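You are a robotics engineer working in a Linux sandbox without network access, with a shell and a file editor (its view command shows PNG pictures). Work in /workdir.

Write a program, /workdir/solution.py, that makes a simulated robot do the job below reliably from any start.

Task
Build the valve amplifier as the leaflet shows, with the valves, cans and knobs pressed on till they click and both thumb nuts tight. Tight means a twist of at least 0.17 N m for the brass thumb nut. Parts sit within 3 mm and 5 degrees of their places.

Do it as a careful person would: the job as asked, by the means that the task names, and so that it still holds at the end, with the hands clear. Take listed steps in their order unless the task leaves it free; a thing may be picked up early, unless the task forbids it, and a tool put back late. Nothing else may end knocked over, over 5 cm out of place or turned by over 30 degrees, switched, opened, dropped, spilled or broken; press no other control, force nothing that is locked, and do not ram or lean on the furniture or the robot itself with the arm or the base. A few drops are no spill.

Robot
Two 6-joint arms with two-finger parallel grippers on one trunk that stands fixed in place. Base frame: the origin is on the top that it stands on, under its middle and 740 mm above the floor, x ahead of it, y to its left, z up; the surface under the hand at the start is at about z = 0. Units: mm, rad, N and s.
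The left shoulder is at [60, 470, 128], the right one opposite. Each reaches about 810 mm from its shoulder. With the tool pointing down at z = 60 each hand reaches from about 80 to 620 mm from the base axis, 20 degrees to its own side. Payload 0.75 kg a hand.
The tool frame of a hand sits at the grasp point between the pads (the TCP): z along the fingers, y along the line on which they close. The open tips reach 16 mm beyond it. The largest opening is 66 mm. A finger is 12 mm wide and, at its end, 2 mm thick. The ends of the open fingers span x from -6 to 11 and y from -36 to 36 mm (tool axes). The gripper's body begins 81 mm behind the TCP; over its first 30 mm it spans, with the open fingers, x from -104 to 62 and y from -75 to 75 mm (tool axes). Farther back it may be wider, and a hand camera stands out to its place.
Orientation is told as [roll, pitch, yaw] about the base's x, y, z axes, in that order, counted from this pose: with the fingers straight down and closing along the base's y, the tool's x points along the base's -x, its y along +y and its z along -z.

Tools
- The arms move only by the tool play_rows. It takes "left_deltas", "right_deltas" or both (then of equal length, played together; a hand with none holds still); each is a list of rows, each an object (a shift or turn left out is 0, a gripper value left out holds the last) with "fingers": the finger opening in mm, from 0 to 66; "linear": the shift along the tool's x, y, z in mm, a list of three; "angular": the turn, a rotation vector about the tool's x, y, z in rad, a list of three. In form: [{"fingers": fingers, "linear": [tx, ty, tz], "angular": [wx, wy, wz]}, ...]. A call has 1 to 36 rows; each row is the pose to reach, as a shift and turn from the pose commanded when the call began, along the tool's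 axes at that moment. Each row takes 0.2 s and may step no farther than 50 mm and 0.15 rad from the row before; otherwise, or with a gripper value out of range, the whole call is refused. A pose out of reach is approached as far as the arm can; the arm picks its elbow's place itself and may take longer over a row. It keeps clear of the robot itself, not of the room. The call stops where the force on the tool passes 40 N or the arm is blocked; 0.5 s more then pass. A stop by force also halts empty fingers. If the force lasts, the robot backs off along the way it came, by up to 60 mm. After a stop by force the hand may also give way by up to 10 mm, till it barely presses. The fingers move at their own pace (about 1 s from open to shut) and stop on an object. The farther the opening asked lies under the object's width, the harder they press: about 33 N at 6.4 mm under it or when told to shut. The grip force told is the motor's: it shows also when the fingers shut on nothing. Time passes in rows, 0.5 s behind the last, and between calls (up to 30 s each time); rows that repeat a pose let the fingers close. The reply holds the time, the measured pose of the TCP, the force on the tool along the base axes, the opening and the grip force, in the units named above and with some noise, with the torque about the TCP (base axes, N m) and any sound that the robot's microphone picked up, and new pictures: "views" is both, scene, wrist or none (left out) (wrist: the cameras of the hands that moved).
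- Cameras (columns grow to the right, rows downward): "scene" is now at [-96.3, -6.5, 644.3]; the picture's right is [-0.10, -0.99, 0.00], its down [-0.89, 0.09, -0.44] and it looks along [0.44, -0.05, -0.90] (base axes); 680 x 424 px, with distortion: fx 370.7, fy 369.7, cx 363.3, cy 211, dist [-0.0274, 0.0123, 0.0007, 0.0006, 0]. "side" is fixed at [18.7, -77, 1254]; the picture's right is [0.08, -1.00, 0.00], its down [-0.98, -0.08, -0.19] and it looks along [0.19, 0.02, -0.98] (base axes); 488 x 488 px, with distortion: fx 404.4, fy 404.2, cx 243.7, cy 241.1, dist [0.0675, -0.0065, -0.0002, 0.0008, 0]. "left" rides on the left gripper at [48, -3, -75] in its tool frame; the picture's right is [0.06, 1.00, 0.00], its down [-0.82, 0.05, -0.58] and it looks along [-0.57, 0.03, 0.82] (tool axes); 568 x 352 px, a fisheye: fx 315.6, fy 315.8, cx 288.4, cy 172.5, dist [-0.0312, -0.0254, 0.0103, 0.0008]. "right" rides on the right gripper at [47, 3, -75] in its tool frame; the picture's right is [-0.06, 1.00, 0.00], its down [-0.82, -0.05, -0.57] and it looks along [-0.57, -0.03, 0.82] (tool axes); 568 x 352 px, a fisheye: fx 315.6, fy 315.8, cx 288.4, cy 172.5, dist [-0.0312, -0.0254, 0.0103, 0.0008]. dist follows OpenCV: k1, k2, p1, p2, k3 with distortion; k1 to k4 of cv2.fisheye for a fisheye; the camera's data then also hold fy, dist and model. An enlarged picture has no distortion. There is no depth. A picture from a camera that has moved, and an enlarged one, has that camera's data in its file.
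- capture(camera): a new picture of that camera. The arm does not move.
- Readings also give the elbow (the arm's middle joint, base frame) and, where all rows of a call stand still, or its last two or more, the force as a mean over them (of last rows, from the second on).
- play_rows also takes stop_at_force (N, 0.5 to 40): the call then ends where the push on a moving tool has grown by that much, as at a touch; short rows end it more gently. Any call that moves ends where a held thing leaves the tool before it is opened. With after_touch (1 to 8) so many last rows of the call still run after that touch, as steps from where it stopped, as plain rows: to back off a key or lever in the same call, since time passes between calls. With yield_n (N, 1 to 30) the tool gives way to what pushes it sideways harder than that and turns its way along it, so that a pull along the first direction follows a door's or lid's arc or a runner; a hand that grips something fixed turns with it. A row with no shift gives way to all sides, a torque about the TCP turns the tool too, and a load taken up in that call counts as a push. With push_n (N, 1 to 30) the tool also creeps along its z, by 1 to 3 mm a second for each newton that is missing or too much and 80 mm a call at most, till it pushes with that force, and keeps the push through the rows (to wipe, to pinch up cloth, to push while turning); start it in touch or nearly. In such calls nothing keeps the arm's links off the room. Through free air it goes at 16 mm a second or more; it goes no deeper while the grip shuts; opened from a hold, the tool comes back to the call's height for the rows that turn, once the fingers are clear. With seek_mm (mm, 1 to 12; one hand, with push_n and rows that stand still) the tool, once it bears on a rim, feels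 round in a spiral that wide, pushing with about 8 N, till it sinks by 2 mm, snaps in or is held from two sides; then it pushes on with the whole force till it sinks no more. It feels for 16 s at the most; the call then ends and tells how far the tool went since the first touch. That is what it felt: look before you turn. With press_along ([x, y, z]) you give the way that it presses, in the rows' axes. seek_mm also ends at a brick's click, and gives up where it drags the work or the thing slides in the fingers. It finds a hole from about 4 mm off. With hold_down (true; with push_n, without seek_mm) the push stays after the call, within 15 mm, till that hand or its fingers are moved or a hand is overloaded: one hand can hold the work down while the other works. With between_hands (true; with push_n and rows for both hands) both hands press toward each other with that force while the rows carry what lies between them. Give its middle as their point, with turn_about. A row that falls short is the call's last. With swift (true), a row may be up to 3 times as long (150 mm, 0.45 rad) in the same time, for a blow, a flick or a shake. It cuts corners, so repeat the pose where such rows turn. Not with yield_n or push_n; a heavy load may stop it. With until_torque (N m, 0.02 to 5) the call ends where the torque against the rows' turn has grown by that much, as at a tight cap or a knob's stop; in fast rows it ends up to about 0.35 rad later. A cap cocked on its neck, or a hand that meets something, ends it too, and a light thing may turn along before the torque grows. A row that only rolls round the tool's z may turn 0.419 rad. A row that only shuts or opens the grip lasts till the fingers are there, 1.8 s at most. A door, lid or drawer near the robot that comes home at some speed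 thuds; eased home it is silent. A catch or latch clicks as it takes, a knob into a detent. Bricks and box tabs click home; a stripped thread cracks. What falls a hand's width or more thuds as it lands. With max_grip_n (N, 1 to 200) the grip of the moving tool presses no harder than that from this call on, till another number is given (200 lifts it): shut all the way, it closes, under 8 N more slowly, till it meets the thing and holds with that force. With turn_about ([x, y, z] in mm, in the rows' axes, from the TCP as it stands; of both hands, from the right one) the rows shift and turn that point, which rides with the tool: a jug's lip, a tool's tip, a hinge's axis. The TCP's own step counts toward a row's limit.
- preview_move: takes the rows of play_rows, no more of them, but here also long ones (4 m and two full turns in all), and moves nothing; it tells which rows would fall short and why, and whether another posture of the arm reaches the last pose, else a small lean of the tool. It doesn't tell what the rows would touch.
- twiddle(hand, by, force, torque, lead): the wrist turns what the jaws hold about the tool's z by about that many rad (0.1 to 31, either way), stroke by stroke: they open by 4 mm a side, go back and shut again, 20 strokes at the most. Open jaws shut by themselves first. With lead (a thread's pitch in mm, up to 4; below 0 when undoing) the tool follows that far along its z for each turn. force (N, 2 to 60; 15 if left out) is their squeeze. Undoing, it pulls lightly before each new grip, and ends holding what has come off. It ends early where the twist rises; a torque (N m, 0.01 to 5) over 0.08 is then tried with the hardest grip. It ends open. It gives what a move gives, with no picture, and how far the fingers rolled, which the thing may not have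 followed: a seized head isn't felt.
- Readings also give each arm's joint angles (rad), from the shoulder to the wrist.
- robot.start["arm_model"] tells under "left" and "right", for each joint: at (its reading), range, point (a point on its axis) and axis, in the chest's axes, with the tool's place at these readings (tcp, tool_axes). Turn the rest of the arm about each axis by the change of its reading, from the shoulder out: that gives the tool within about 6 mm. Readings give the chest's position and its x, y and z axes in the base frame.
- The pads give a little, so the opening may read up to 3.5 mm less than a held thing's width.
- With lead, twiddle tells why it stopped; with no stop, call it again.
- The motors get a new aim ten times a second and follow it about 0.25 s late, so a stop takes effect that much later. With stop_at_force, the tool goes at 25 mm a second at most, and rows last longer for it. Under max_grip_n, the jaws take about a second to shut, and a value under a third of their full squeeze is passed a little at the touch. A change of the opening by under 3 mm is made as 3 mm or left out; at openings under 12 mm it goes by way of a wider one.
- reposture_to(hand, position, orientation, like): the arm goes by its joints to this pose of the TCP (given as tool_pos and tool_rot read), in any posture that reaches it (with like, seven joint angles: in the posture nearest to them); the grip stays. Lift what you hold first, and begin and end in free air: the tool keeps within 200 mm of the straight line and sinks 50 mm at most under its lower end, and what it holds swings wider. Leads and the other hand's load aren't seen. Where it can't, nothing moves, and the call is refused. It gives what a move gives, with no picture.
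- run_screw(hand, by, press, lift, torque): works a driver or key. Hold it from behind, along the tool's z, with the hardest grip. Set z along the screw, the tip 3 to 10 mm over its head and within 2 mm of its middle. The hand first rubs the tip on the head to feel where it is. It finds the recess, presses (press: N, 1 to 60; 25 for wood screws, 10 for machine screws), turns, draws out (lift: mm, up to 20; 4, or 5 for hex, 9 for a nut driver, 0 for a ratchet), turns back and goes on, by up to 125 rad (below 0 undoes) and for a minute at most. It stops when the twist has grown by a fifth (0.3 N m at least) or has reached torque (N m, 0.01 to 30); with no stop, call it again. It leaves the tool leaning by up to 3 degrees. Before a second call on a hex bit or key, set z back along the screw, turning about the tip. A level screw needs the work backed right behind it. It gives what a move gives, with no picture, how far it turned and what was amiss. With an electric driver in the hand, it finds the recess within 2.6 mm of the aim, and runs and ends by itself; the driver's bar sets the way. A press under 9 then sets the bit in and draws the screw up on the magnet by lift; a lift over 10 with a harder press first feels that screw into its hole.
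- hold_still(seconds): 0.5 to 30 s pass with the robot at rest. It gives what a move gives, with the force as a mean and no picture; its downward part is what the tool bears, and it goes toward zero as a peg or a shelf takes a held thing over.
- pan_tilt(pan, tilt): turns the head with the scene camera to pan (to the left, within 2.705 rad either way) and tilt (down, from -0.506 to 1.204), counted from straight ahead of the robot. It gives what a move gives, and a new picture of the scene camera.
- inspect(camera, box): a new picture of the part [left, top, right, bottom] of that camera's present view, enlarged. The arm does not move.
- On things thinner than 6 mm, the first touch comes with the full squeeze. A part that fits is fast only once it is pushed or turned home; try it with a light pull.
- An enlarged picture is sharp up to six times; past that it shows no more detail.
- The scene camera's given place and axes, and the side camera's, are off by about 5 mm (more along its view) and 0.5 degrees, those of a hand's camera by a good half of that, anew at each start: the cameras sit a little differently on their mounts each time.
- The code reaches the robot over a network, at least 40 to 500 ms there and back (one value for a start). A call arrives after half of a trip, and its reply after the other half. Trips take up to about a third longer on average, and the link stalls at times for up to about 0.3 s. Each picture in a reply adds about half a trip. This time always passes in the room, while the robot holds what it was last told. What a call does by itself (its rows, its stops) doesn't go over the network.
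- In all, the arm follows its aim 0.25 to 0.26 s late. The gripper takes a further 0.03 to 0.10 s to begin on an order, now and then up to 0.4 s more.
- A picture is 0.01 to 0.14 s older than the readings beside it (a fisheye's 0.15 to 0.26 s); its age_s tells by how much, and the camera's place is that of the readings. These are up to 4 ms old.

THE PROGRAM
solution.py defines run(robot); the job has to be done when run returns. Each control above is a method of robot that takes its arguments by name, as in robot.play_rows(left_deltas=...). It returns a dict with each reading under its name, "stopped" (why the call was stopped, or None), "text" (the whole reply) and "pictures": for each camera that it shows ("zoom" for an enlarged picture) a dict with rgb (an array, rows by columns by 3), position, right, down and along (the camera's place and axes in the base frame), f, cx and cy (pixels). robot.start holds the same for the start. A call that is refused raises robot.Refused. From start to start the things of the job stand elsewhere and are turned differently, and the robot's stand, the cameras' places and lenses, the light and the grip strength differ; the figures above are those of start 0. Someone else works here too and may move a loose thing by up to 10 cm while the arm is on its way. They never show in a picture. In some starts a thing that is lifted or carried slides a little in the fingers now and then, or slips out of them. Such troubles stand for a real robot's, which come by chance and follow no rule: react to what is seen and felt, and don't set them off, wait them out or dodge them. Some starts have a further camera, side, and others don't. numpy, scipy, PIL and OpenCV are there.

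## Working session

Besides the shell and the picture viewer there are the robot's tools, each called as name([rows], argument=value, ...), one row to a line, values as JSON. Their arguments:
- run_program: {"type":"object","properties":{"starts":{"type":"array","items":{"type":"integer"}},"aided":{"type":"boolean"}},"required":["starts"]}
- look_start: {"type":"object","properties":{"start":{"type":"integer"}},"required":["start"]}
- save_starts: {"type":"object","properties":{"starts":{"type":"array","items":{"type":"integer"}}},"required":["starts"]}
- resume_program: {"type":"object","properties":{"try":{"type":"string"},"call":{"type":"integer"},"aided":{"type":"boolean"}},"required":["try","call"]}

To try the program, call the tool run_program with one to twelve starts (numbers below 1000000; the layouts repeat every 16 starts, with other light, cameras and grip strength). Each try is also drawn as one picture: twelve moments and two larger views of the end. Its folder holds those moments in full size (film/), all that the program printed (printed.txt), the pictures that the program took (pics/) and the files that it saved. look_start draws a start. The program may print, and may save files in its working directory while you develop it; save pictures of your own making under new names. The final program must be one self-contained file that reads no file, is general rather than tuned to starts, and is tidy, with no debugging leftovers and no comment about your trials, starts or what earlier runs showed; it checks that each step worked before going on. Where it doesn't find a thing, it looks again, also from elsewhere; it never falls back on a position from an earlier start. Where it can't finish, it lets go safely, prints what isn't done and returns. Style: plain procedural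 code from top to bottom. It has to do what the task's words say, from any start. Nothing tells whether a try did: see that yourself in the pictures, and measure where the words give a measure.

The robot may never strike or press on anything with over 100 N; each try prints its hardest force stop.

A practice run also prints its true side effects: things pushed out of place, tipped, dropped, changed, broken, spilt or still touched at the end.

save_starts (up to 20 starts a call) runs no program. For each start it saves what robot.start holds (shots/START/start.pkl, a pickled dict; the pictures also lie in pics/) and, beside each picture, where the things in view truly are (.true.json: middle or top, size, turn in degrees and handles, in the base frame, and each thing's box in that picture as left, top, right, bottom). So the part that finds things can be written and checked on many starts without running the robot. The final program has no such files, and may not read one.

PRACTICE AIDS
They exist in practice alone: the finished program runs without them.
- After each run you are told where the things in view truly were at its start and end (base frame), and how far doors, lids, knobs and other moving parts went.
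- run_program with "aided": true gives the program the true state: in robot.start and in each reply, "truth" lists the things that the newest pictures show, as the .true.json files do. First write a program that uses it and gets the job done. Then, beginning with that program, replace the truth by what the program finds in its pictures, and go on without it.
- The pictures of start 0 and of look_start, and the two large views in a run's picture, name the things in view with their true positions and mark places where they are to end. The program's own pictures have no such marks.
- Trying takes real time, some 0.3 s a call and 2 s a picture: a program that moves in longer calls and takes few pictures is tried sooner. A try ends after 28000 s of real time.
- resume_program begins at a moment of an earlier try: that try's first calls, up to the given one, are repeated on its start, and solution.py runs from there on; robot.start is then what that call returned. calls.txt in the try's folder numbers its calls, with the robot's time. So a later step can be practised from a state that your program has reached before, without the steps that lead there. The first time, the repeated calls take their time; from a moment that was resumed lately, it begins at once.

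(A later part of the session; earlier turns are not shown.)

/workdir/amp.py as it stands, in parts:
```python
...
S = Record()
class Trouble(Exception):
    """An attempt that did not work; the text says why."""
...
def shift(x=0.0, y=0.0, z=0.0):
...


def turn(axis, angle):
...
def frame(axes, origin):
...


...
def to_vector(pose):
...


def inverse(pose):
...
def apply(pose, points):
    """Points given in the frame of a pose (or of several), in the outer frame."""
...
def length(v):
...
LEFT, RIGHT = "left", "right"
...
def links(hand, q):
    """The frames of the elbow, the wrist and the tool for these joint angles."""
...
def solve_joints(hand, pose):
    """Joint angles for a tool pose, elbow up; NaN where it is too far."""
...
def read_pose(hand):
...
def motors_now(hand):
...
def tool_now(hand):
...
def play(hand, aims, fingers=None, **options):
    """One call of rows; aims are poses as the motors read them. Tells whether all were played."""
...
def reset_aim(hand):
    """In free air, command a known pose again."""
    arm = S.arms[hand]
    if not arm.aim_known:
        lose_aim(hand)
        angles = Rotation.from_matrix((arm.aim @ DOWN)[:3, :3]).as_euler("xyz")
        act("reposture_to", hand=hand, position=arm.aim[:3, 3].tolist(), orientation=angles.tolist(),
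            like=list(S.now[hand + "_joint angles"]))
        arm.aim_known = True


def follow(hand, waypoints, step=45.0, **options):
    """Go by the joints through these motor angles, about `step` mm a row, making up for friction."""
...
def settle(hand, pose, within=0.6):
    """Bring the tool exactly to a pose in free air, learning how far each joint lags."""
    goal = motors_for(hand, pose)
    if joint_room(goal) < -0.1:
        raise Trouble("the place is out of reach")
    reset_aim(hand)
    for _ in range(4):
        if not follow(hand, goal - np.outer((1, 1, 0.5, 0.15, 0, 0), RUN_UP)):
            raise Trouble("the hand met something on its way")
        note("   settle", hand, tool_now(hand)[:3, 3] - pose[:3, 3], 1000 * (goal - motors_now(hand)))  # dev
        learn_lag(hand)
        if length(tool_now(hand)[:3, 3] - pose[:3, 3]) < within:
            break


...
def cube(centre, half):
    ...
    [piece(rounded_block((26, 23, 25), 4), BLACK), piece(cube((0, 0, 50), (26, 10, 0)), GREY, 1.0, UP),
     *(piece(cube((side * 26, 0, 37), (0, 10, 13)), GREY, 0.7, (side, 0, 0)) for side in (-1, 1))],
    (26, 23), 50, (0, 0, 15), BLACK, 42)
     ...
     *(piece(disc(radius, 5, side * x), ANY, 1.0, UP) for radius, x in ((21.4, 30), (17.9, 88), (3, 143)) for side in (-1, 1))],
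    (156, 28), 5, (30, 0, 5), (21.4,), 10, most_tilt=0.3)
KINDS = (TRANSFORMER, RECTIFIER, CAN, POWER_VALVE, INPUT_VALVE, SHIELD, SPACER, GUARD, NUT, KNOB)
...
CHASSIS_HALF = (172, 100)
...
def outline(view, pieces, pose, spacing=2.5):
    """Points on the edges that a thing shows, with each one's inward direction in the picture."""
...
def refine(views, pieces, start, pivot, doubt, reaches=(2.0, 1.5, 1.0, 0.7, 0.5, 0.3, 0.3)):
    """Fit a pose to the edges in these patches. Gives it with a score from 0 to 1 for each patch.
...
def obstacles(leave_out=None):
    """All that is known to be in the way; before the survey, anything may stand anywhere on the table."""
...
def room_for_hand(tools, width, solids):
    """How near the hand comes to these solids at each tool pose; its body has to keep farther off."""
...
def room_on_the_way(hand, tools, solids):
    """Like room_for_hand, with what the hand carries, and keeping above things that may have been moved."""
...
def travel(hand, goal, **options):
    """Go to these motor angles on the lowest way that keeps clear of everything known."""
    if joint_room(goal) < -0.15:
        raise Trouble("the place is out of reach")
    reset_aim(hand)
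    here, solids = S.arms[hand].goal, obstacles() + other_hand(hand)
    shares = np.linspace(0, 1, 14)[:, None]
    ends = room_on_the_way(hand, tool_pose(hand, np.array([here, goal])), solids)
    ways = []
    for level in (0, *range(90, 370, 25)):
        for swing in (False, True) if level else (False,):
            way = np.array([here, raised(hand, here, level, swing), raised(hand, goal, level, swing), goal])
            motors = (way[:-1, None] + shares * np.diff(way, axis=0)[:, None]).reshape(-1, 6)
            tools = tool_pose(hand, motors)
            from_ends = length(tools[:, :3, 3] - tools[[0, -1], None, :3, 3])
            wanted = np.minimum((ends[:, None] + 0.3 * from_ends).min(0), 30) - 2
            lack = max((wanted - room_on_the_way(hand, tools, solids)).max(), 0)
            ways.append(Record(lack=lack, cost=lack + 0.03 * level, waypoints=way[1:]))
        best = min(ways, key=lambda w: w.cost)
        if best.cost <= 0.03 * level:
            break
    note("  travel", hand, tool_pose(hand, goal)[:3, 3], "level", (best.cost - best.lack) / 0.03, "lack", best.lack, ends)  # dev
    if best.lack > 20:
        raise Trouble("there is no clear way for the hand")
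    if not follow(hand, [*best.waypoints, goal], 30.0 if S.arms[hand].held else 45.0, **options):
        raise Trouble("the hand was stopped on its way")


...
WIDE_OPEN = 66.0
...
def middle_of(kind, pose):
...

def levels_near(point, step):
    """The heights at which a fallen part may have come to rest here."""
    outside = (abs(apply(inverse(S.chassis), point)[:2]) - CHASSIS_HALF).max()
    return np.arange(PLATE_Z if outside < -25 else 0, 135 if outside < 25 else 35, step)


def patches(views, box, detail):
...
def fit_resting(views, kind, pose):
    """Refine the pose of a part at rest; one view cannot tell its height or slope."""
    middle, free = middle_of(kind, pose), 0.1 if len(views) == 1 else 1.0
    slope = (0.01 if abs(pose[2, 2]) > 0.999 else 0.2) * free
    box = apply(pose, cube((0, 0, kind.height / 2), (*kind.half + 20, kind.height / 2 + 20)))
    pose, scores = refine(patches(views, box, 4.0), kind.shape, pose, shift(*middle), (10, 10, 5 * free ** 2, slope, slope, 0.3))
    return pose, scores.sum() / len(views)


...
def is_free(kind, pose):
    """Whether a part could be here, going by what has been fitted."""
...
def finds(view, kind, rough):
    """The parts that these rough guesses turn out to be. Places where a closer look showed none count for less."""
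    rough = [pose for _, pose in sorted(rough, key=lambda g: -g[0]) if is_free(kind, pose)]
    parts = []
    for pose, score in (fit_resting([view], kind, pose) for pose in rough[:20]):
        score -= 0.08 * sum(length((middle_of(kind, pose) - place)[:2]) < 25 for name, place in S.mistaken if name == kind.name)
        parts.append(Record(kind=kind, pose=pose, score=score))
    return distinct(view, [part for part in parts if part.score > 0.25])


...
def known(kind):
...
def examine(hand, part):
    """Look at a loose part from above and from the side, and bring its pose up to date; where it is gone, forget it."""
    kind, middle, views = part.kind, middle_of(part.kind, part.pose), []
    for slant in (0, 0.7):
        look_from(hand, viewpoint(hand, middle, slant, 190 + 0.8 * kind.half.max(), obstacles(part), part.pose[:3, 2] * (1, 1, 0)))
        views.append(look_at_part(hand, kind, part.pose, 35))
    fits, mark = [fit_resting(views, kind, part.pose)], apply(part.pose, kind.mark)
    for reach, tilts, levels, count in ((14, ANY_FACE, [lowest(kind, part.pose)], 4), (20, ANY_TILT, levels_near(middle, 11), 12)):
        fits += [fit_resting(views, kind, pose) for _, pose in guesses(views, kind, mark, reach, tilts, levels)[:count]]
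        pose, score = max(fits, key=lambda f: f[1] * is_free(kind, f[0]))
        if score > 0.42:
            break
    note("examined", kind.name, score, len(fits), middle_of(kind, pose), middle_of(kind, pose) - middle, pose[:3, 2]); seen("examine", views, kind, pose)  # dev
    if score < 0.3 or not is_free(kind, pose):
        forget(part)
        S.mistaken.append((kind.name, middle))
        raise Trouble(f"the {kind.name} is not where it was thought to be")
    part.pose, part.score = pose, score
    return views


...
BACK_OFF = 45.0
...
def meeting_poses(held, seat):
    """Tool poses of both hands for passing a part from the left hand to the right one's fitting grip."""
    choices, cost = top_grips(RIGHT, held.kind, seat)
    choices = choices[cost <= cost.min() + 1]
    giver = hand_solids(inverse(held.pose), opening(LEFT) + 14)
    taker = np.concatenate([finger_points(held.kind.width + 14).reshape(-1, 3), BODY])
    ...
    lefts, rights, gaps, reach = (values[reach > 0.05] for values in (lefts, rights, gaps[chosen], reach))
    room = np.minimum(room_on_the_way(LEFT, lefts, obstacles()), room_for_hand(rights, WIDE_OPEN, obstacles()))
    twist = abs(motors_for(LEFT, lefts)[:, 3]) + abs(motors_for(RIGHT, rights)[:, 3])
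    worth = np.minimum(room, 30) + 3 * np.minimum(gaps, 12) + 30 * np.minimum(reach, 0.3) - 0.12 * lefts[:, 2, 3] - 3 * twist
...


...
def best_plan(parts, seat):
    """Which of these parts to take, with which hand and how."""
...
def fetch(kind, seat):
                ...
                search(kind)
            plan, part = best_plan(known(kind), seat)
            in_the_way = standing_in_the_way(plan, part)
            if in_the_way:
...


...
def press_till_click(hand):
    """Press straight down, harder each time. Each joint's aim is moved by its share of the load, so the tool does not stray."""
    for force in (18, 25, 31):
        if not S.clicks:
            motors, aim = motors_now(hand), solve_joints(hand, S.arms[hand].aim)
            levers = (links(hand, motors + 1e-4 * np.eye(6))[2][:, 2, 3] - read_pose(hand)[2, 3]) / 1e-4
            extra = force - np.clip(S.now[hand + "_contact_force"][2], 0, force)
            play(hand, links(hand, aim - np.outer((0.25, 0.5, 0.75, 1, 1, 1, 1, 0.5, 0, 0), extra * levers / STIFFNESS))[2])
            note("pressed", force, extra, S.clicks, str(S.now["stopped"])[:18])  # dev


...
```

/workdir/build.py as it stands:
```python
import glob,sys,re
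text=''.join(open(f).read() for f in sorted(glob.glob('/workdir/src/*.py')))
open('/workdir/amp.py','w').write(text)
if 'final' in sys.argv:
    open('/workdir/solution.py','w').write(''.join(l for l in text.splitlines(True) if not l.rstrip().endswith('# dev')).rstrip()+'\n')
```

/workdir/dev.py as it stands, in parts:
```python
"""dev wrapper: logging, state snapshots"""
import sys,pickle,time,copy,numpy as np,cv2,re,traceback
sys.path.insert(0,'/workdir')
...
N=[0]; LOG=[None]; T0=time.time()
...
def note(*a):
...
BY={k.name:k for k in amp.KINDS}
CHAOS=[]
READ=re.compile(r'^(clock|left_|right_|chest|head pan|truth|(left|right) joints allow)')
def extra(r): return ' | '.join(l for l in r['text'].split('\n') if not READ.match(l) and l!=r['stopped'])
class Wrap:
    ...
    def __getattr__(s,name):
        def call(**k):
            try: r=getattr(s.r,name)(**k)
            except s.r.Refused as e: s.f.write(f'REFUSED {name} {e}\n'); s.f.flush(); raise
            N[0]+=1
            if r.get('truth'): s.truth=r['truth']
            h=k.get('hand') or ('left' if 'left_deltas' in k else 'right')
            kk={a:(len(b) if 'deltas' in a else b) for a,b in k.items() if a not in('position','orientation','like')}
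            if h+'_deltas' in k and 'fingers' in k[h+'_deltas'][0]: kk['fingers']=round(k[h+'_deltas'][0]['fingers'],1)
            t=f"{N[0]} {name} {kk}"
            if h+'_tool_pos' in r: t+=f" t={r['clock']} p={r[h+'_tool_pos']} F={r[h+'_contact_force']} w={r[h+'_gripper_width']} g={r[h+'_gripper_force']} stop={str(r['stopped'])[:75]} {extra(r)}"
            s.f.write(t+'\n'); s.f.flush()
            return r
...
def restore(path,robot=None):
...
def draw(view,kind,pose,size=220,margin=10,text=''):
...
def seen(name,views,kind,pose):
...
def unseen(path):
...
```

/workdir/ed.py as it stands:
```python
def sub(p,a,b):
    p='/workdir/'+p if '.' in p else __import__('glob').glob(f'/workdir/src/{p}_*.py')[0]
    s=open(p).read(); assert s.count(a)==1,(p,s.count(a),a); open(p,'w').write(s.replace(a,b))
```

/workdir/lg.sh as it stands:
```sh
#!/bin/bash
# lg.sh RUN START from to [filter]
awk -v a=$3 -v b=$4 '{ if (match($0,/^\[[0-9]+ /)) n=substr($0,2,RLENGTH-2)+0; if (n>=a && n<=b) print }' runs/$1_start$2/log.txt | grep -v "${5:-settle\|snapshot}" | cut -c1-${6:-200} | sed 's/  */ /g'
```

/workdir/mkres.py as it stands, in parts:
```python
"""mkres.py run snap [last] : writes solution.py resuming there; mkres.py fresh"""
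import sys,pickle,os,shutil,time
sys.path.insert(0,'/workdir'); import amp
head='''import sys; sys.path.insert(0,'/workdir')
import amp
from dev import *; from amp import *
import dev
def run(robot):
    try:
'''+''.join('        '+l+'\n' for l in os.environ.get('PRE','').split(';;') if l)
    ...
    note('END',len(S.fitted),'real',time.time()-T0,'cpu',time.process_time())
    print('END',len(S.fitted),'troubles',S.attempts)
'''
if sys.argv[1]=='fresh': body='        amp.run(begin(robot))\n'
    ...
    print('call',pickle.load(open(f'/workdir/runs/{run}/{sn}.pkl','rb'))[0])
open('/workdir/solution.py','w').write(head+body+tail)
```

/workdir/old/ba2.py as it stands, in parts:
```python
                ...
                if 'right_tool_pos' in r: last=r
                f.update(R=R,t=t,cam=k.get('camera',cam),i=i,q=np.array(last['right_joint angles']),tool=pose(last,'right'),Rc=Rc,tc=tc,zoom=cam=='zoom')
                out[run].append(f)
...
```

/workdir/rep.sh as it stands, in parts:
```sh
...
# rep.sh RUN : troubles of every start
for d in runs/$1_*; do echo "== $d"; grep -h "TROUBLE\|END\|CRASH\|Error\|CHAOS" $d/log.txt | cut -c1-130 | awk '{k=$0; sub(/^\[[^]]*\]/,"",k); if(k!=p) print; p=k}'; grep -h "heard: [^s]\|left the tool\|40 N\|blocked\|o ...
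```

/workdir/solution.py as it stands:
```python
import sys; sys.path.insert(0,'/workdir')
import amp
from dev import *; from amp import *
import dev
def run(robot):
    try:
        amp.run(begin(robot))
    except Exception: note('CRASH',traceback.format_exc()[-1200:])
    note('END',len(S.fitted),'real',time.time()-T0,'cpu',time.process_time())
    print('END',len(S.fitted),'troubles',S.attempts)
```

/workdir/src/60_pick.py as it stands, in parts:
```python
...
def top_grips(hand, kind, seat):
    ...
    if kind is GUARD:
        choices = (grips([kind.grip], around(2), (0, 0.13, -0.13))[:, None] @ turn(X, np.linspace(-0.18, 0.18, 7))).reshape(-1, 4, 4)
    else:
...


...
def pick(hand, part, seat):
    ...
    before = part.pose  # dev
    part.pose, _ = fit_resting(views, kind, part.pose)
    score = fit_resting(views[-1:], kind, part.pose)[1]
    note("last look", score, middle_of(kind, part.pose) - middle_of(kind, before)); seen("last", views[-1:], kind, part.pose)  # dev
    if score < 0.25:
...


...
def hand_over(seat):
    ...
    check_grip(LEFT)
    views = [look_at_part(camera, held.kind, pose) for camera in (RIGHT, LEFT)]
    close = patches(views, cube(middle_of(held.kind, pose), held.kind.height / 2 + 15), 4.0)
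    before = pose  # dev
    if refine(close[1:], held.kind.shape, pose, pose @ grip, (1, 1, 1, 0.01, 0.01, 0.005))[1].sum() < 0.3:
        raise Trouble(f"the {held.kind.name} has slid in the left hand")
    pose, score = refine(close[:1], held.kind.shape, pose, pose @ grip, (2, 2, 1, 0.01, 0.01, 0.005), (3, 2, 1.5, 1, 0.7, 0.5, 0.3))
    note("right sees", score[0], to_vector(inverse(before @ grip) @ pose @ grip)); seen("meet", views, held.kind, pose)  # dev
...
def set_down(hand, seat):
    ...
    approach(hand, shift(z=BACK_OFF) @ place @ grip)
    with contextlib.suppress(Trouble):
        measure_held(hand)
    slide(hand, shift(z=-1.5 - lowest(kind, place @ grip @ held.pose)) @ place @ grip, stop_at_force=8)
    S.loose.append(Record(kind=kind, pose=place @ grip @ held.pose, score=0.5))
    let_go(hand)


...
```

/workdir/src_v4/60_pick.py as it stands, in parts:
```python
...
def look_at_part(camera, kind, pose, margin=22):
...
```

View /workdir/runs/028_start7/film.png

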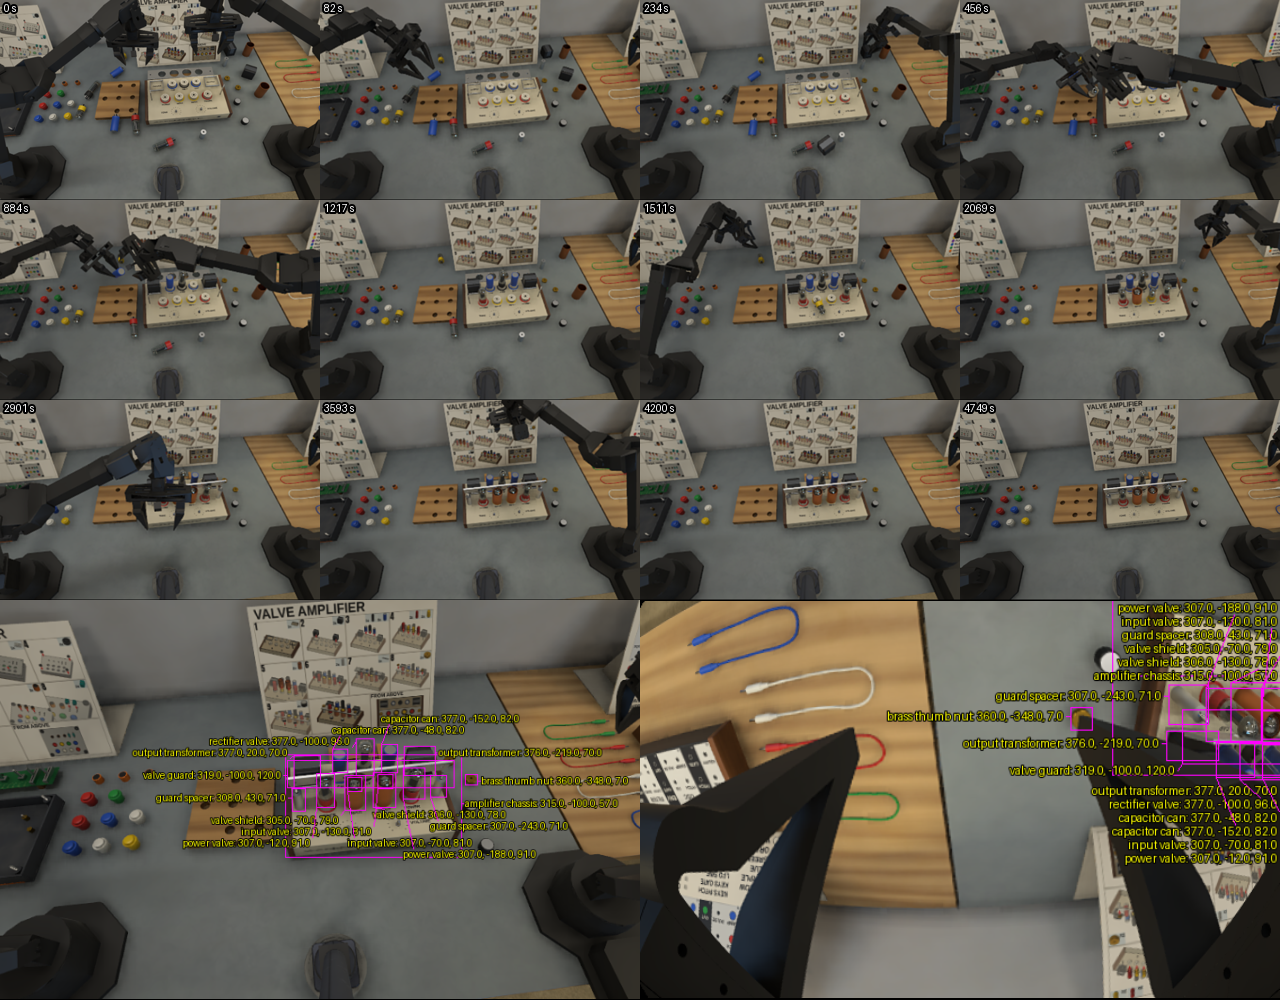

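```bash
cd /workdir && for f in runs/02[0-8]_*/log.txt; do awk -v f=$f '/===== 13/{p=1} /===== 14/{p=0} p && /grip right|grip left|lowered|pushed|closed|TROUBLE|seat valve/{print}' $f | sed 's/^\[[0-9]* [0-9]*s\] *//; s/  */ /g; s/stopped in row/S/; s/ cost.*//' | cut -c1-75 | head -7 | tr '\n' '|' | sed "s#^#$f #"; echo; done | grep lowered | sed 's#runs/##; s#/log.txt##'
```

```text
022_start2 grip right to fit it [ 0. 0. 10. -0.2 -0.28 -3.11] room 5.92 5.92 5.92|grip right to fit it [ 0. 0. 10. -0.2 -0.28 -3.11] room 5.46 5.46 5.46|closed right 54.40 [ 0.51 -0.91 7.84 -0.21 0.29 -3.11]|lowered [ 0.61 -0.54 0.78] S 6 ( [-0.7, -1.6, 0.0]|pushed 8 {} 0.00 [ 0.77 -0.55 0.81] None [-0.6, -1.6, 2.9] 54.40 0|pushed 1.50 {} 0.00 [ 0.76 -0.55 0.81] None [-2.0, -0.5, 1.6] 54.40 0|
024_start0 grip right to fit it [ 0. 0. 10. 0. -0. 3.14] room 9.04 9.04 17.00|grip right to fit it [ 0. 0. 10. 0. -0. 3.14] room 7.26 7.26 11.28|closed right 55.90 [-1.09 0.3 8.07 0.01 0. -3.14]|lowered [ 0.16 -0.74 0.93] S 6 ( [0.4, -1.1, 3.1]|pushed 8 {} 0.00 [ 0.03 -0.96 0.96] None [0.5, 0.0, 4.7] 55.90 0|pushed 1.50 {} 0.00 [ 0.02 -0.95 0.95] None [-0.5, -0.2, 4.2] 55.90 0|
024_start1 grip right to fit it [ 0. 0. 10. 0.06 -0. 0. ] room 9.93 9.93 17.00|grip right to fit it [ 0. 0. 10. 0.06 -0. 0. ] room 9.49 9.49 14.00|closed right 55.90 [ 0.1 -1.35 10.48 0.06 -0. 0.01]|lowered [-0.34 0.23 -0.87] None [-2.0, -0.8, 9.2]|pushed 8 {} 0.00 [-0.34 0.23 -0.87] None [-0.7, -0.4, 8.9] 55.90 0|pushed 1.50 {} 0.00 [ 0.72 -0.6 -0.55] None [-0.9, -2.4, -0.4] 55.90 0|
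024_start4 grip right to fit it [ 0. 0. 10. 0. -0. 0.] room 30.06 17.00 17.00|grip right to fit it [ 0. 0. 10. 0. -0. 0.] room 29.87 17.00 17.00|closed right 55.70 [-0.75 1.13 9.18 0. 0. 0. ]|lowered [ 0.32 -0.86 0.38] S 6 ( [-0.7, -1.3, 4.6]|pushed 8 {} 0.00 [ 0.32 -0.98 0.37] None [0.5, 0.0, 4.4] 55.70 0|pushed 1.50 {} 0.00 [ 0.32 -0.98 0.37] None [0.6, 0.0, 6.4] 55.70 0|
028_start0 grip right to fit it 10.00 lean 0.00 0.00 room 10.76 10.03 11.93|closed right 55.90 [-0.09 -0.45 11.44]|lowered [-0.09 0.99 1.38] S 6 ( [-1.3, -1.5, 1.9]|pushed [] [0.04 1.01 1.4 ] None [-0.6, -1.5, 3.5] 55.90 0|seat valve guard [-0.05 -0.76 1.04] [-0.01 -0. 1. ] -0.00|seat valve guard [-0.05 -0.76 1.04] [-0.01 -0. 1. ] -0.00|
028_start2 grip right to fit it 10.00 lean 0.22 0.21 room 4.34 1.86 1.86|closed right 54.70 [ 1.9 -2.15 9.81]|lowered [ 0.29 -0.56 1.17] S 6 ( [-0.6, -2.1, -1.9]|pushed [] [ 0.67 -0.77 1.11] None [-0.3, -0.7, 3.0] 54.40 0|seat valve guard [-0.77 0.82 0.51] [-0.01 -0.01 1. ] 0.00|seat valve guard [-0.77 0.82 0.51] [-0.01 -0.01 1. ] 0.00|
028_start3 grip right to fit it 10.00 lean 0.06 0.05 room 8.45 8.45 14.90|closed right 55.90 [-1.48 -0.44 9.79]|lowered [-0.86 -0.07 16.76] S 5 ( [-0.2, -0.6, -1.5]|pushed [] [-0.7 -0.37 3.48] None [0.5, -1.1, 1.5] 55.90 0|pushed ['seek_mm'] [-0.55 -0.18 -0.62] S 8 ( [-0.9, -0.3, -2.5] 55.90 0|seat valve guard [-0.69 0.12 -0.57] [-0. -0.01 1. ] 0.00|seat valve guard [-0.69 0.12 -0.57] [-0. -0.01 1. ] 0.00|
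028_start5 grip right to fit it 10.00 lean 0.00 0.01 room 37.15 17.00 17.00|closed right 55.60 [-0.97 1.19 8.4 ]|lowered [-0.46 -0.54 -0.55] S 6 ( [-1.0, -0.9, 1.1]|pushed [] [-0.55 -0.5 -0.55] None [0.2, -1.6, 5.1] 55.60 0|seat valve guard [-0.66 0. -0.74] [-0. -0. 1.] 0.00|seat valve guard [-0.66 0. -0.74] [-0. -0. 1.] 0.00|
028_start6 grip right to fit it 10.00 lean 0.18 0.17 room 10.73 6.74 6.74|closed right 54.90 [ 2.28 -2.39 8.78]|lowered [0.09 0.16 1.35] S 6 ( [-1.4, -2.1, -3.1]|pushed [] [0.54 0.18 0.32] None [-0.7, -1.7, 5.9] 54.60 0|seat valve guard [-0.94 0.33 0.63] [-0.01 -0.02 1. ] -0.00|seat valve guard [-0.94 0.33 0.63] [-0.01 -0.02 1. ] -0.00|
028_start7 grip right to fit it 10.00 lean 0.22 0.22 room 5.29 5.29 5.36|closed right 54.80 [ 1.3 -1.73 10.14]|lowered [-0.84 0.63 12.05] S 5 ( [-5.8, -3.3, 1.8]|TROUBLE the right hand does not hold the valve guard as it should |TROUBLE the valve guard slipped out of the right hand |TROUBLE the valve guard was not found anywhere |
```

```bash
cd /workdir && d=runs/028_start7/seen; python3 - <<'EOF'
from dev import *
import glob
ims=[]
for n in ('1040_examine','1048_last','1056_held','1084_examine'):
    views,kind,pose=unseen(f'runs/028_start7/seen/{n}.pkl')
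    for v in views: ims.append(draw(v,kind,pose,500,10,n))
ims=ims[:2]+ims[3:]
cv2.imwrite('v/a.png',np.vstack([np.hstack(ims[:3]),np.hstack(ims[3:6])])[...,::-1])
EOF
```

```text
(no output)
```

View /workdir/v/a.png

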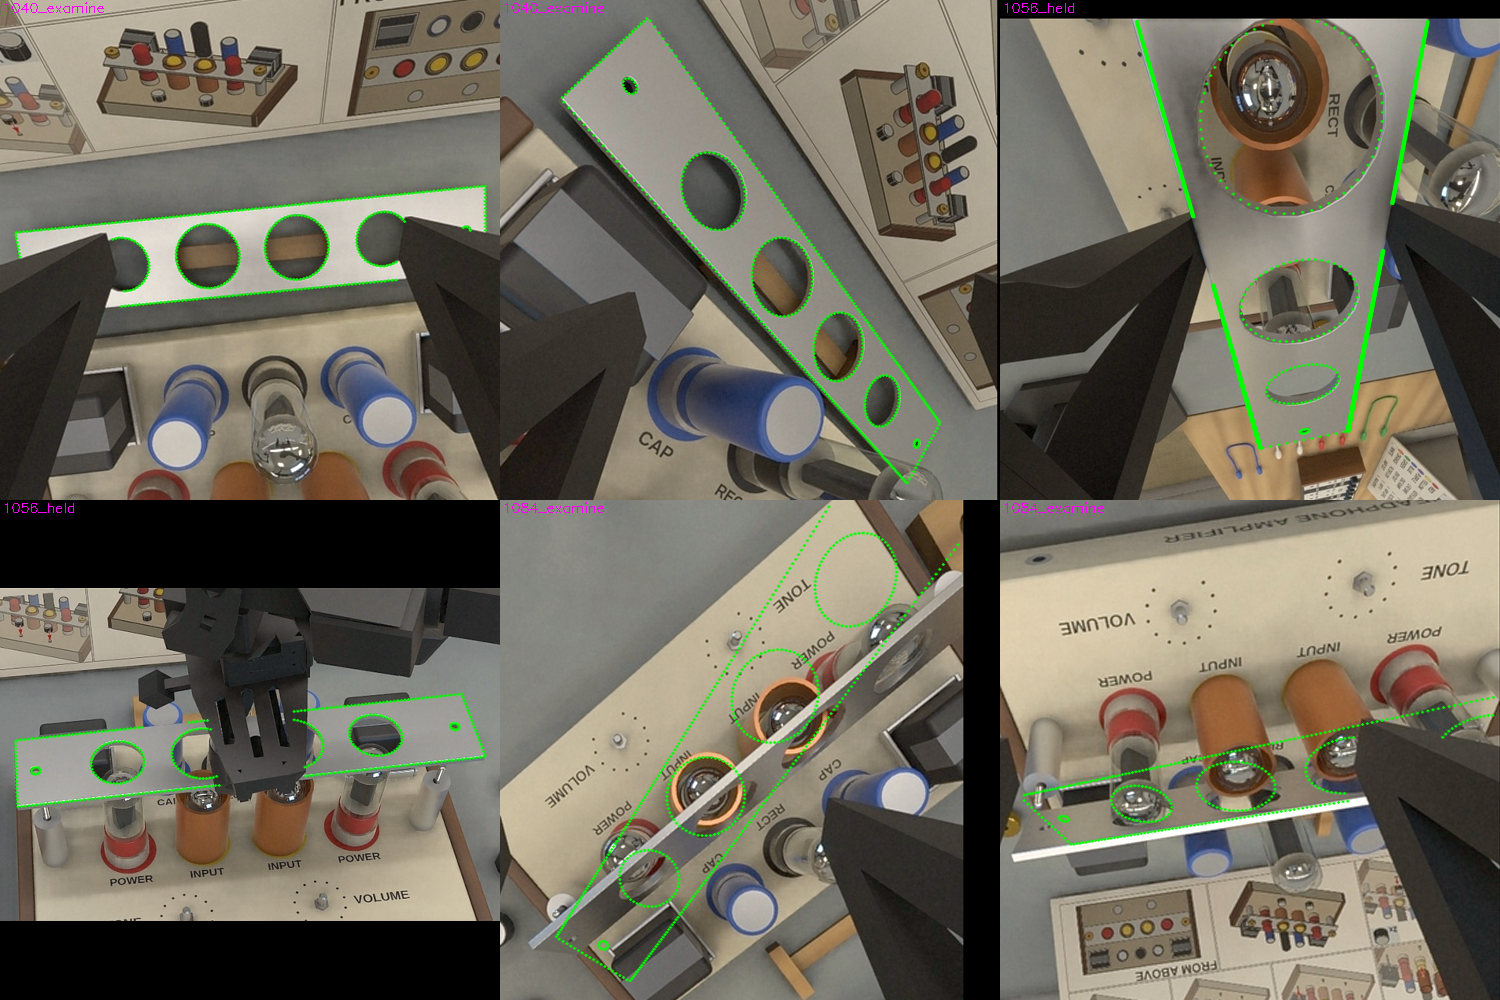

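```bash
cd /workdir && ls runs/028_start5/ runs/028_start5/film; sed -n 114,119p runs/028_start5/calls.txt | cut -c1-300; python3 - <<'EOF'
from dev import *; from amp import *
for t in ('t0','t1','t2'):
    restore(f'runs/028_start5/{t}.pkl')
    print(N[0],S.now['text'][:260].replace('\n',' | ')); print(S.now['right_joint angles'], S.arms['right'].goal, S.arms['right'].lag, S.now['right_wrist_torque'])
print(S.leaflet[:3,3])
EOF
```

```text
runs/028_start5/:
acts.txt
calls.txt
film
film.png
log.txt
pics
printed.txt
s0.pkl
s1.pkl
s10.pkl
s11.pkl
s12.pkl
s13.pkl
s14.pkl
s15.pkl
s16.pkl
s17.pkl
s2.pkl
s3.pkl
s4.pkl
s5.pkl
s6.pkl
s7.pkl
s8.pkl
s9.pkl
seen
solution.py
t0.pkl
t1.pkl
t10.pkl
t11.pkl
t12.pkl
t13.pkl
t14.pkl
t15.pkl
t16.pkl
t17.pkl
t18.pkl
t19.pkl
t2.pkl
t20.pkl
t21.pkl
t3.pkl
t4.pkl
t5.pkl
t6.pkl
t7.pkl
t8.pkl
t9.pkl

runs/028_start5/film:
00_0s.png
01_82s.png
02_183s.png
03_405s.png
04_644s.png
05_1108s.png
06_1368s.png
07_1909s.png
08_2352s.png
09_3216s.png
10_3766s.png
11_4269s.png
114 239.2 s play_rows
115 241.1 s play_rows
116 244.2 s play_rows
117 245.3 s reposture_to
118 248.4 s play_rows
119 248.8 s inspect
PRINT 116 clock: 244.2 | left_tool_pos: [227.3, 470.7, 307.8] | left_tool_rot: [0.005, -0.059, 0.004] | left_contact_force: [0.6, 0.8, 0.1] | left_wrist_torque: [0.01, -0.05, -0.02] | left_gripper_width: 66.1 | left_gripper_force: 0.1 | left_joint angles: [0.002, -0.623, 0.0, 1.852, 
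PRINT [0.079, 0.913, 0.0, 0.583, 0.188, 1.67, 1.429] [0.08 0.91 0.58 0.19 1.67 1.43] [ 0.   -0.02 -0.01  0.01  0.    0.01] [-0.08, -0.04, 0.01]
PRINT 118 clock: 248.4 | left_tool_pos: [227.3, 470.7, 307.8] | left_tool_rot: [0.005, -0.059, 0.004] | left_contact_force: [1.2, 0.1, -0.4] | left_wrist_torque: [-0.03, 0.0, 0.02] | left_gripper_width: 66.1 | left_gripper_force: 0.0 | left_joint angles: [0.002, -0.623, 0.0, 1.852, -
PRINT [0.08, 0.873, 0.0, 0.548, 0.195, 1.689, 1.44] [0.08 0.87 0.56 0.2  1.68 1.44] [ 0.   -0.02 -0.01  0.01  0.    0.01] [-0.03, 0.11, 0.02]
PRINT 124 clock: 256.3 | left_tool_pos: [227.3, 470.7, 307.9] | left_tool_rot: [0.005, -0.059, 0.004] | left_contact_force: [0.8, -0.4, -0.8] | left_wrist_torque: [0.0, 0.01, 0.04] | left_gripper_width: 66.1 | left_gripper_force: 0.0 | left_joint angles: [0.002, -0.623, 0.0, 1.852, -
PRINT [0.082, 0.862, 0.0, 0.586, 0.199, 1.677, 1.436] [0.08 0.86 0.59 0.2  1.67 1.44] [ 0.   -0.02 -0.01  0.01  0.    0.01] [0.01, -0.17, 0.05]
PRINT [ 532. -108.    0.]
```

```bash
cd /workdir && grep -c "blocked" runs/0[12]*/acts.txt | grep -v ":0"; python3 - <<'EOF'
from dev import *; from amp import *
restore('runs/028_start5/t0.pkl')
print(S.now['stopped']); print(S.now['text'][-700:])
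EOF
awk '$1>=124 && $1<=135' runs/028_start5/acts.txt | grep -v inspect | cut -c1-170;  ./lg.sh 028 5 129 140 "snapshot\|PRINT\|survey" 170
```

```text
runs/028_start5/acts.txt:3
PRINT stopped in row 4 (right hand): the arm was blocked; the commanded pose is now the measured one
PRINT .0, 1.852, -0.005, 1.855, 0.003]
left_elbow: [-67.0, 470.1, 405.9]
right_tool_pos: [623.6, -388.7, 90.7]
right_tool_rot: [0.005, 0.189, -1.335]
right_contact_force: [-0.7, 1.3, -3.3]
right_wrist_torque: [-0.08, -0.04, 0.01]
right_gripper_width: 45.8
right_gripper_force: 32.9
right_joint angles: [0.079, 0.913, 0.0, 0.583, 0.188, 1.67, 1.429]
right_elbow: [333.1, -448.9, 264.0]
right joints allow a turn about the tool's z of: [1.571, -4.363]
chest position: [-0.1, -0.1, 127.9]
chest axes: [[1.0, 0.0, -0.0001], [0.0, 1.0, 0.0001], [0.0001, -0.0001, 1.0]]
head pan, tilt: [-0.101, 0.977]
stops so far: 1
stopped in row 4 (right hand): the arm was blocked; the commanded pose is now the measured one
124 play_rows {'right_deltas': 23} t=256.3 p=[621.9, -384.6, 118.3] F=[-8.2, -1.7, -5.2] w=45.8 g=32.7 stop=stopped in row 5 (right hand): the arm was blocked; the comman
129 reposture_to {'hand': 'right'} t=261.3 p=[622.5, -383.9, 119.8] F=[-0.1, 0.4, -3.5] w=45.8 g=32.5 stop=None stops so far: 3
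130 play_rows {'right_deltas': 24} t=268.1 p=[373.9, -243.9, 101.2] F=[0.7, 0.8, -2.5] w=45.8 g=32.6 stop=None stops so far: 3
131 play_rows {'right_deltas': 6} t=270.1 p=[369.5, -241.7, 89.9] F=[0.6, -0.2, -2.0] w=45.8 g=32.9 stop=None stops so far: 3
132 play_rows {'right_deltas': 6} t=272.2 p=[367.1, -244.0, 82.8] F=[0.6, 0.4, -2.0] w=45.8 g=33.0 stop=None stops so far: 3
133 play_rows {'right_deltas': 6} t=274.3 p=[369.2, -245.8, 81.2] F=[0.2, 0.0, -1.7] w=45.8 g=32.9 stop=None stops so far: 3
134 play_rows {'right_deltas': 6} t=276.3 p=[368.1, -245.1, 82.0] F=[0.7, -0.1, -2.4] w=45.8 g=32.5 stop=None stops so far: 3
[129 261s] travel right [ 379.33 -253.15 92.65] level 215.00 lack 1.08 [23.93 13.89]
[131 270s] settle right [1.77 3.04 8.2 ] [ 0.22 13.63 11.52 -7.67 -5.45 -11.38]
[132 272s] settle right [-0.58 0.67 1.18] [-0.58 4.77 -2.31 -3.43 2.21 -2.77]
[133 274s] settle right [ 1.52 -1.12 -0.36] [ 4.9 -1.67 1.18 -0.36 1.41 6.75]
[134 276s] settle right [ 0.44 -0.42 0.43] [ 0.86 2.05 -1.18 1.43 2.05 2.22]
[136 276s] held right [0.55 0.53] [ 0.77 -0.64 0.43 -0. -0. -0. ] [0.54, 0.54, 0.54, 0.54, 0.54]
[140 288s] travel right [ 385.25 -244.12 143.84] level 0.00 lack 0 [18.26 54. ]
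```

```bash
cd /workdir && python3 - <<'EOF'
from ed import sub
# evidence-based choice, no spin drift
sub('55','''    """Refine the pose of a part at rest; one view cannot tell its height or slope."""
    middle, free = middle_of(kind, pose), 0.1 if len(views) == 1 else 1.0
    slope = (0.01 if abs(pose[2, 2]) > 0.999 else 0.2) * free
    box = apply(pose, cube((0, 0, kind.height / 2), (*kind.half + 20, kind.height / 2 + 20)))
    pose, scores = refine(patches(views, box, 4.0), kind.shape, pose, shift(*middle), (10, 10, 5 * free ** 2, slope, slope, 0.3))
    return pose, scores.sum() / len(views)
''','''    """The part at rest that these views show near a pose; one view cannot tell its height or slope.

    Its score tells how clear its edges are, its evidence also how many of them there are."""
    middle, free = middle_of(kind, pose), 0.1 if len(views) == 1 else 1.0
    slope = (0.01 if abs(pose[2, 2]) > 0.999 else 0.2) * free
    close = patches(views, apply(pose, cube((0, 0, kind.height / 2), (*kind.half + 20, kind.height / 2 + 20))), 4.0)
    fitted, scores = refine(close, kind.shape, pose, shift(*middle), (10, 10, 5 * free ** 2, slope, slope, 0.3))
    if kind.is_round:
        fitted = fitted @ turn(Z, -to_vector(inverse(pose) @ fitted)[5])
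    evidence = (scores - 0.2) @ [outline(view, kind.shape, fitted).weights.sum() for view in close]
    return Record(kind=kind, pose=fitted, score=scores.sum() / len(views), evidence=evidence)


def look_alikes(kind, pose):
    """The other poses in which a part fills much the same space."""
    turns = [frame(axes, 0) for axes in Rotation.create_group("O").as_matrix()] if kind is TRANSFORMER else [DOWN]
    return [pose @ shift(z=kind.height / 2) @ other @ shift(z=-kind.height / 2) for other in turns if other[1, :3].sum() > 0]
''')
sub('55','''    parts = []
    for pose, score in (fit_resting([view], kind, pose) for pose in rough[:20]):
        score -= 0.08 * sum(length((middle_of(kind, pose) - place)[:2]) < 25 for name, place in S.mistaken if name == kind.name)
        parts.append(Record(kind=kind, pose=pose, score=score))
''','''    parts = [fit_resting([view], kind, pose) for pose in rough[:20]]
    for part in parts:
        part.score -= 0.08 * sum(length((middle_of(kind, part.pose) - place)[:2]) < 25 for name, place in S.mistaken if name == kind.name)
''')
sub('55','''        pose, score = max(fits, key=lambda f: f[1] * is_free(kind, f[0]))
        if score > 0.42:
            break
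    note("examined", kind.name, score, len(fits), middle_of(kind, pose), middle_of(kind, pose) - middle, pose[:3, 2]); seen("examine", views, kind, pose)  # dev
    if score < 0.3 or not is_free(kind, pose):
''','''        best = max(fits, key=lambda fit: (is_free(kind, fit.pose), fit.evidence))
        if best.score > 0.42:
            break
    best = max([best] + [fit_resting(views, kind, pose) for pose in look_alikes(kind, best.pose)], key=lambda fit: fit.evidence)
    note("examined", kind.name, best.score, best.evidence, len(fits), middle_of(kind, best.pose), middle_of(kind, best.pose) - middle, best.pose[:3, 2]); seen("examine", views, kind, best.pose)  # dev
    if best.score < 0.3 or not is_free(kind, best.pose):
''')
sub('55',"    part.pose, part.score = pose, score\n","    part.pose, part.score = best.pose, best.score\n")
sub('60','''    part.pose, _ = fit_resting(views, kind, part.pose)
    score = fit_resting(views[-1:], kind, part.pose)[1]
''','''    part.pose = fit_resting(views, kind, part.pose).pose
    score = fit_resting(views[-1:], kind, part.pose).score
''')
sub('44',"cube((side * 26, 0, 37), (0, 10, 13))","cube((side * 26, 0, 35), (0, 10, 15))")
# hand-over
sub('60','''    views = [look_at_part(camera, held.kind, pose) for camera in (RIGHT, LEFT)]
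''','''    views = [look_at_part(RIGHT, held.kind, pose)]
''')
sub('60','''    if refine(close[1:], held.kind.shape, pose, pose @ grip, (1, 1, 1, 0.01, 0.01, 0.005))[1].sum() < 0.3:
        raise Trouble(f"the {held.kind.name} has slid in the left hand")
    pose, score = refine(close[:1],''','''    pose, score = refine(close,''')
# press
sub('70','''    for force in (18, 25, 31):
        if not S.clicks:
            motors, aim = motors_now(hand), solve_joints(hand, S.arms[hand].aim)
            levers = (links(hand, motors + 1e-4 * np.eye(6))[2][:, 2, 3] - read_pose(hand)[2, 3]) / 1e-4
            extra = force - np.clip(S.now[hand + "_contact_force"][2], 0, force)
            play(hand, links(hand, aim - np.outer((0.25, 0.5, 0.75, 1, 1, 1, 1, 0.5, 0, 0), extra * levers / STIFFNESS))[2])
            note("pressed", force, extra, S.clicks, str(S.now["stopped"])[:18])  # dev
''','''    levers = (links(hand, motors_now(hand) + 1e-4 * np.eye(6))[2][:, 2, 3] - read_pose(hand)[2, 3]) / 1e-4
    start, load = solve_joints(hand, S.arms[hand].aim), 0.0
    for force in (20, 26, 30, 34, 37):
        if not S.clicks:
            loads = load + np.array((0.4, 0.8, 1, 1, 1, 1)) * np.clip(force - S.now[hand + "_contact_force"][2], 0, 14)
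            if not play(hand, links(hand, start - np.outer(loads, levers / STIFFNESS))[2]):
                return
            load = loads[-1]
            note("pressed", force, load, S.clicks, S.now[hand + "_contact_force"], tool_now(hand)[:3, 3])  # dev
    play(hand, links(hand, start - np.outer(load * np.array((0.7, 0.4, 0.1, 0)), levers / STIFFNESS))[2])
''')
# aim, settle, travel
sub('30','''    """In free air, command a known pose again."""''','''    """In free air, command a known pose again. Where the robot refuses, the estimate has to do for the next move."""''')
sub('30','''        act("reposture_to", hand=hand, position=arm.aim[:3, 3].tolist(), orientation=angles.tolist(),
            like=list(S.now[hand + "_joint angles"]))
        arm.aim_known = True
''','''        with contextlib.suppress(Trouble):
            act("reposture_to", hand=hand, position=arm.aim[:3, 3].tolist(), orientation=angles.tolist(),
                like=list(S.now[hand + "_joint angles"]))
            arm.aim_known = True
''')
sub('30','''        if not follow(hand, goal - np.outer((1, 1, 0.5, 0.15, 0, 0), RUN_UP)):
''','''        if not follow(hand, goal - np.outer((1, 1, 0.5, 0.15, 0, 0), RUN_UP)) or length(S.now[hand + "_contact_force"]) > 22:
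''')
sub('48','''    if best.lack > 20:
''','''    if best.lack > 20 or ends[1] < -8:
''')
# guard
sub('60',"turn(X, np.linspace(-0.18, 0.18, 7))","turn(X, np.linspace(-0.12, 0.12, 7))")
sub('44',"(21.4,), 10, most_tilt=0.3)","(21.4,), 8, most_tilt=0.3)")
EOF
grep -n "plan.room\|room < \|room > " src/60_pick.py; grep -h "grip .*room" runs/028_*/log.txt | awk '{for(i=1;i<=NF;i++) if($i=="room" && $(i+1)<1) print}' | cut -c1-130 | head -30; grep -h "travel" runs/028_*/log.txt | awk '{gsub(/[\[\]]/," "); if ($NF<0) print $NF}' | sort -n | tr '\n' ' '
```

```text
183:    if plan.room < -8:
305:        choices += zip(worth[room > 3], places[usable][room > 3])
[526 1121s]   grip left to hand it over 26.00 lean 1.57 0.01 room -0.36 -2.75 -2.26 cost 1.37 reach 0.31 1065
[1094 2489s]   grip right to move it 19.00 lean 0.13 0.13 room -0.70 -0.70 -0.70 cost 24.60 reach 0.25 399
[71 132s]   grip right to move it 20.78 lean 2.35 0.78 room -6.66 -6.66 -6.66 cost 48.68 reach 0.60 829
[1754 3380s]   grip right to move it 38.82 lean 0.95 0.62 room -0.70 -0.70 54.00 cost 25.70 reach 0.41 11
-38.1 -21.72 -21.72 -21.72 -21.72 -19.33 -16.72 -12.6 -12.45 -11.65 -5.26 -5.22 -2.76 -0.4 
```

```bash
cd /workdir && for f in runs/028_*/log.txt; do awk -v f=$f '{l=$0; gsub(/[\[\]]/," ",l); n=split(l,a," "); if ($0~/travel/ && a[n]<-8) {print f": "substr(p,1,110); print "     "substr($0,1,110)} if ($0!~/settle|snapshot/) p=$0}' $f; done | sed 's#runs/028_##; s#/log.txt##; s/  */ /g'
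```

```text
start0: [1408 3055s] held left [0.45 0.51] [-0.16 -0.61 0.83 0. 0. 0. ] [0.48, 0.47, 0.46, 0.46, 0.43]
 [1408 3055s] travel right [218.72 77.56 151.56] level 0.00 lack 0 [ 54. -11.65]
start3: [867 1820s] held left [0.34 0.52] [-0.42 -0.42 1.33 0. -0.05 -0.01] [0.4, 0.43, 0.43, 0.38, 0.43]
 [867 1820s] travel right [199.51 28.55 151.78] level 0.00 lack 0 [ 54. -12.6]
start5: [222 502s] turn 0.50 -10.62 0.50 [ 1.15 0.67 1.03 0.05 1.44 -0.39]
 [222 502s] travel right [277.17 14. 115.02] level 140.00 lack 0 [ 5.27 -21.72]
start5: [234 542s] turn 0.43 -11.65 0.52 [ 1.15 0.65 1.07 0.05 1.4 -0.39]
 [235 543s] travel right [277.1 14.01 114.53] level 0.00 lack 0 [-17.28 -21.72]
start5: [238 545s] turn 0.37 -11.51 0.50 [ 1.15 0.67 1.09 0.06 1.36 -0.38]
 [238 545s] travel right [276.76 16.13 99.94] level 0.00 lack 0 [ -9.51 -21.72]
start5: [241 548s] turn -0.33 -11.65 0.50 [ 1.15 0.67 1.1 0.06 1.34 -0.38]
 [241 548s] travel right [277.16 16.8 93.28] level 0.00 lack 0 [-15.24 -21.72]
start6: [299 562s] held left [0.19 0.5 ] [-0.56 -0.34 0.66 -0. 0.01 -0. ] [0.35, 0.36, 0.24, 0.28, 0.3]
 [299 562s] travel right [196.92 76.03 210.67] level 0.00 lack 0 [ 54. -19.33]
start6: [316 595s] held left [0.21 0.58] [-0.2 -0.15 -0.28 0. 0. 0. ] [0.4, 0.4, 0.31, 0.23, 0.32]
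 [316 595s] travel right [205.36 73.29 176.97] level 0.00 lack 0 [ 54. -12.45]
start6: [1232 2351s] held left [0.44 0.4 ] [ 1.97 1.22 -0.02 -0. -0.02 -0. ] [0.36, 0.42, 0.37, 0.34, 0.37]
 [1232 2351s] travel right [181.75 24.43 219.28] level 0.00 lack 0 [ 54. -16.72]
start6: [1300 2480s] held left [0.48 0.47] [ 0.08 -0.01 0.01 -0. -0.02 0. ] [0.48, 0.48, 0.48, 0.43, 0.39]
 [1300 2480s] travel right [198.93 108.27 137.17] level 0.00 lack 0 [ 54. -38.1]
```

```bash
cd /workdir && python3 - <<'EOF'
from ed import sub
sub('60','''    room = np.minimum(room_on_the_way(LEFT, lefts, obstacles()), room_for_hand(rights, WIDE_OPEN, obstacles()))
''','''    room = np.minimum.reduce([room_on_the_way(LEFT, lefts, obstacles()),
                              *(room_for_hand(rights @ shift(z=-back), WIDE_OPEN, obstacles()) for back in (0, BACK_OFF + 40))])
''')
sub('60','''            plan, part = best_plan(known(kind), seat)
''','''            plan, part = best_plan([part for part in known(kind) if outside_chassis(part.pose[:3, 3]) < 0] or known(kind), seat)
''')
sub('55','''def levels_near(point, step):
    """The heights at which a fallen part may have come to rest here."""
    outside = (abs(apply(inverse(S.chassis), point)[:2]) - CHASSIS_HALF).max()
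''','''def outside_chassis(point):
    return (abs(apply(inverse(S.chassis), point)[:2]) - CHASSIS_HALF).max()


def levels_near(point, step):
    """The heights at which a fallen part may have come to rest here."""
    outside = outside_chassis(point)
''')
sub('60',"    if plan.room < -8:\n","    if plan.room < -5:\n")
sub('dev.py','''        def call(**k):
''','''        def call(**k):
            h='left' if 'left_deltas' in k else 'right'
            if name=='play_rows' and CHAOS and S.arms[h].held and len(S.fitted) in CHAOS and set(k)=={h+'_deltas'} and 'fingers' not in k[h+'_deltas'][0] and S.now[h+'_gripper_force']>15 and not (S.arms[h].held.kind.plugs_in and len(k[h+'_deltas'])in(4,6) and S.now[h+'_contact_force'][2]>4):
                rows=k[h+'_deltas']; hit=np.flatnonzero(RND.random(len(rows))<HAZARD[0])
                if len(hit):
                    CHAOS.remove(len(S.fitted)); rows=[dict(r) for r in rows[:hit[0]+2]]; rows[hit[0]]['fingers']=min(S.now[h+'_gripper_width']+9,66)
                    plain(**{h+'_deltas':rows}); r=dict(plain(**{h+'_deltas':[{'fingers':0.}]})); r['stopped']='fake: the held thing left the tool'
                    note('CHAOS',S.arms[h].held.kind.name,h,r[h+'_tool_pos']); return r
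            return plain(**k)
        def plain(**k):
''')
sub('dev.py',"CHAOS=[]\n","CHAOS=[]; HAZARD=[1/35]; RND=np.random.default_rng()\n")
sub('mkres.py',"import dev\ndef run(robot):\n","import dev,cProfile\ndef run(robot):\n    prof=cProfile.Profile(time.process_time); prof.enable() if %s else 0\n")
sub('mkres.py',"    print('END',len(S.fitted),'troubles',S.attempts)\n","    prof.disable(); prof.dump_stats('prof')\n")
sub('mkres.py',"write(head+body+tail)","write(head%('PROF' in os.environ)+body+tail)")
EOF
python3 build.py && PROF=1 python3 mkres.py fresh && cat solution.py; env | grep -i "thread"; python3 -c "
import cv2,numpy; print(cv2.getNumThreads(), cv2.__version__, numpy.__version__)
import threadpoolctl"
```

```text
import sys; sys.path.insert(0,'/workdir')
import amp
from dev import *; from amp import *
import dev,cProfile
def run(robot):
    prof=cProfile.Profile(time.process_time); prof.enable() if True else 0
    try:
        amp.run(begin(robot))
    except Exception: note('CRASH',traceback.format_exc()[-1200:])
    note('END',len(S.fitted),'real',time.time()-T0,'cpu',time.process_time())
    prof.disable(); prof.dump_stats('prof')
2 4.12.0 2.3.5
Traceback (most recent call last):
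  File "<string>", line 3, in <module>
    import threadpoolctl
ModuleNotFoundError: No module named 'threadpoolctl'
```

```bash
cd /workdir && sed -i 's/cProfile.Profile(time.process_time)/cProfile.Profile()/' mkres.py && sed -i "s/^import sys,pickle,time,copy,numpy as np,cv2,re,traceback/import os; os.environ['OPENBLAS_NUM_THREADS']='1'\nimport sys,pickle,time,copy,numpy as np,cv2,re,traceback\ncv2.setNumThreads(1)/" dev.py && sed -i "s#^head='''import sys; sys.path.insert(0,'/workdir')#head='''import sys,os; sys.path.insert(0,'/workdir'); print('numpy' in sys.modules) if 'numpy' in sys.modules else 0; os.environ['OPENBLAS_NUM_THREADS']='1'#" mkres.py && PROF=1 python3 mkres.py fresh && head -3 solution.py
```

```text
import sys,os; sys.path.insert(0,'/workdir'); print('numpy' in sys.modules) if 'numpy' in sys.modules else 0; os.environ['OPENBLAS_NUM_THREADS']='1'
import amp
from dev import *; from amp import *
```

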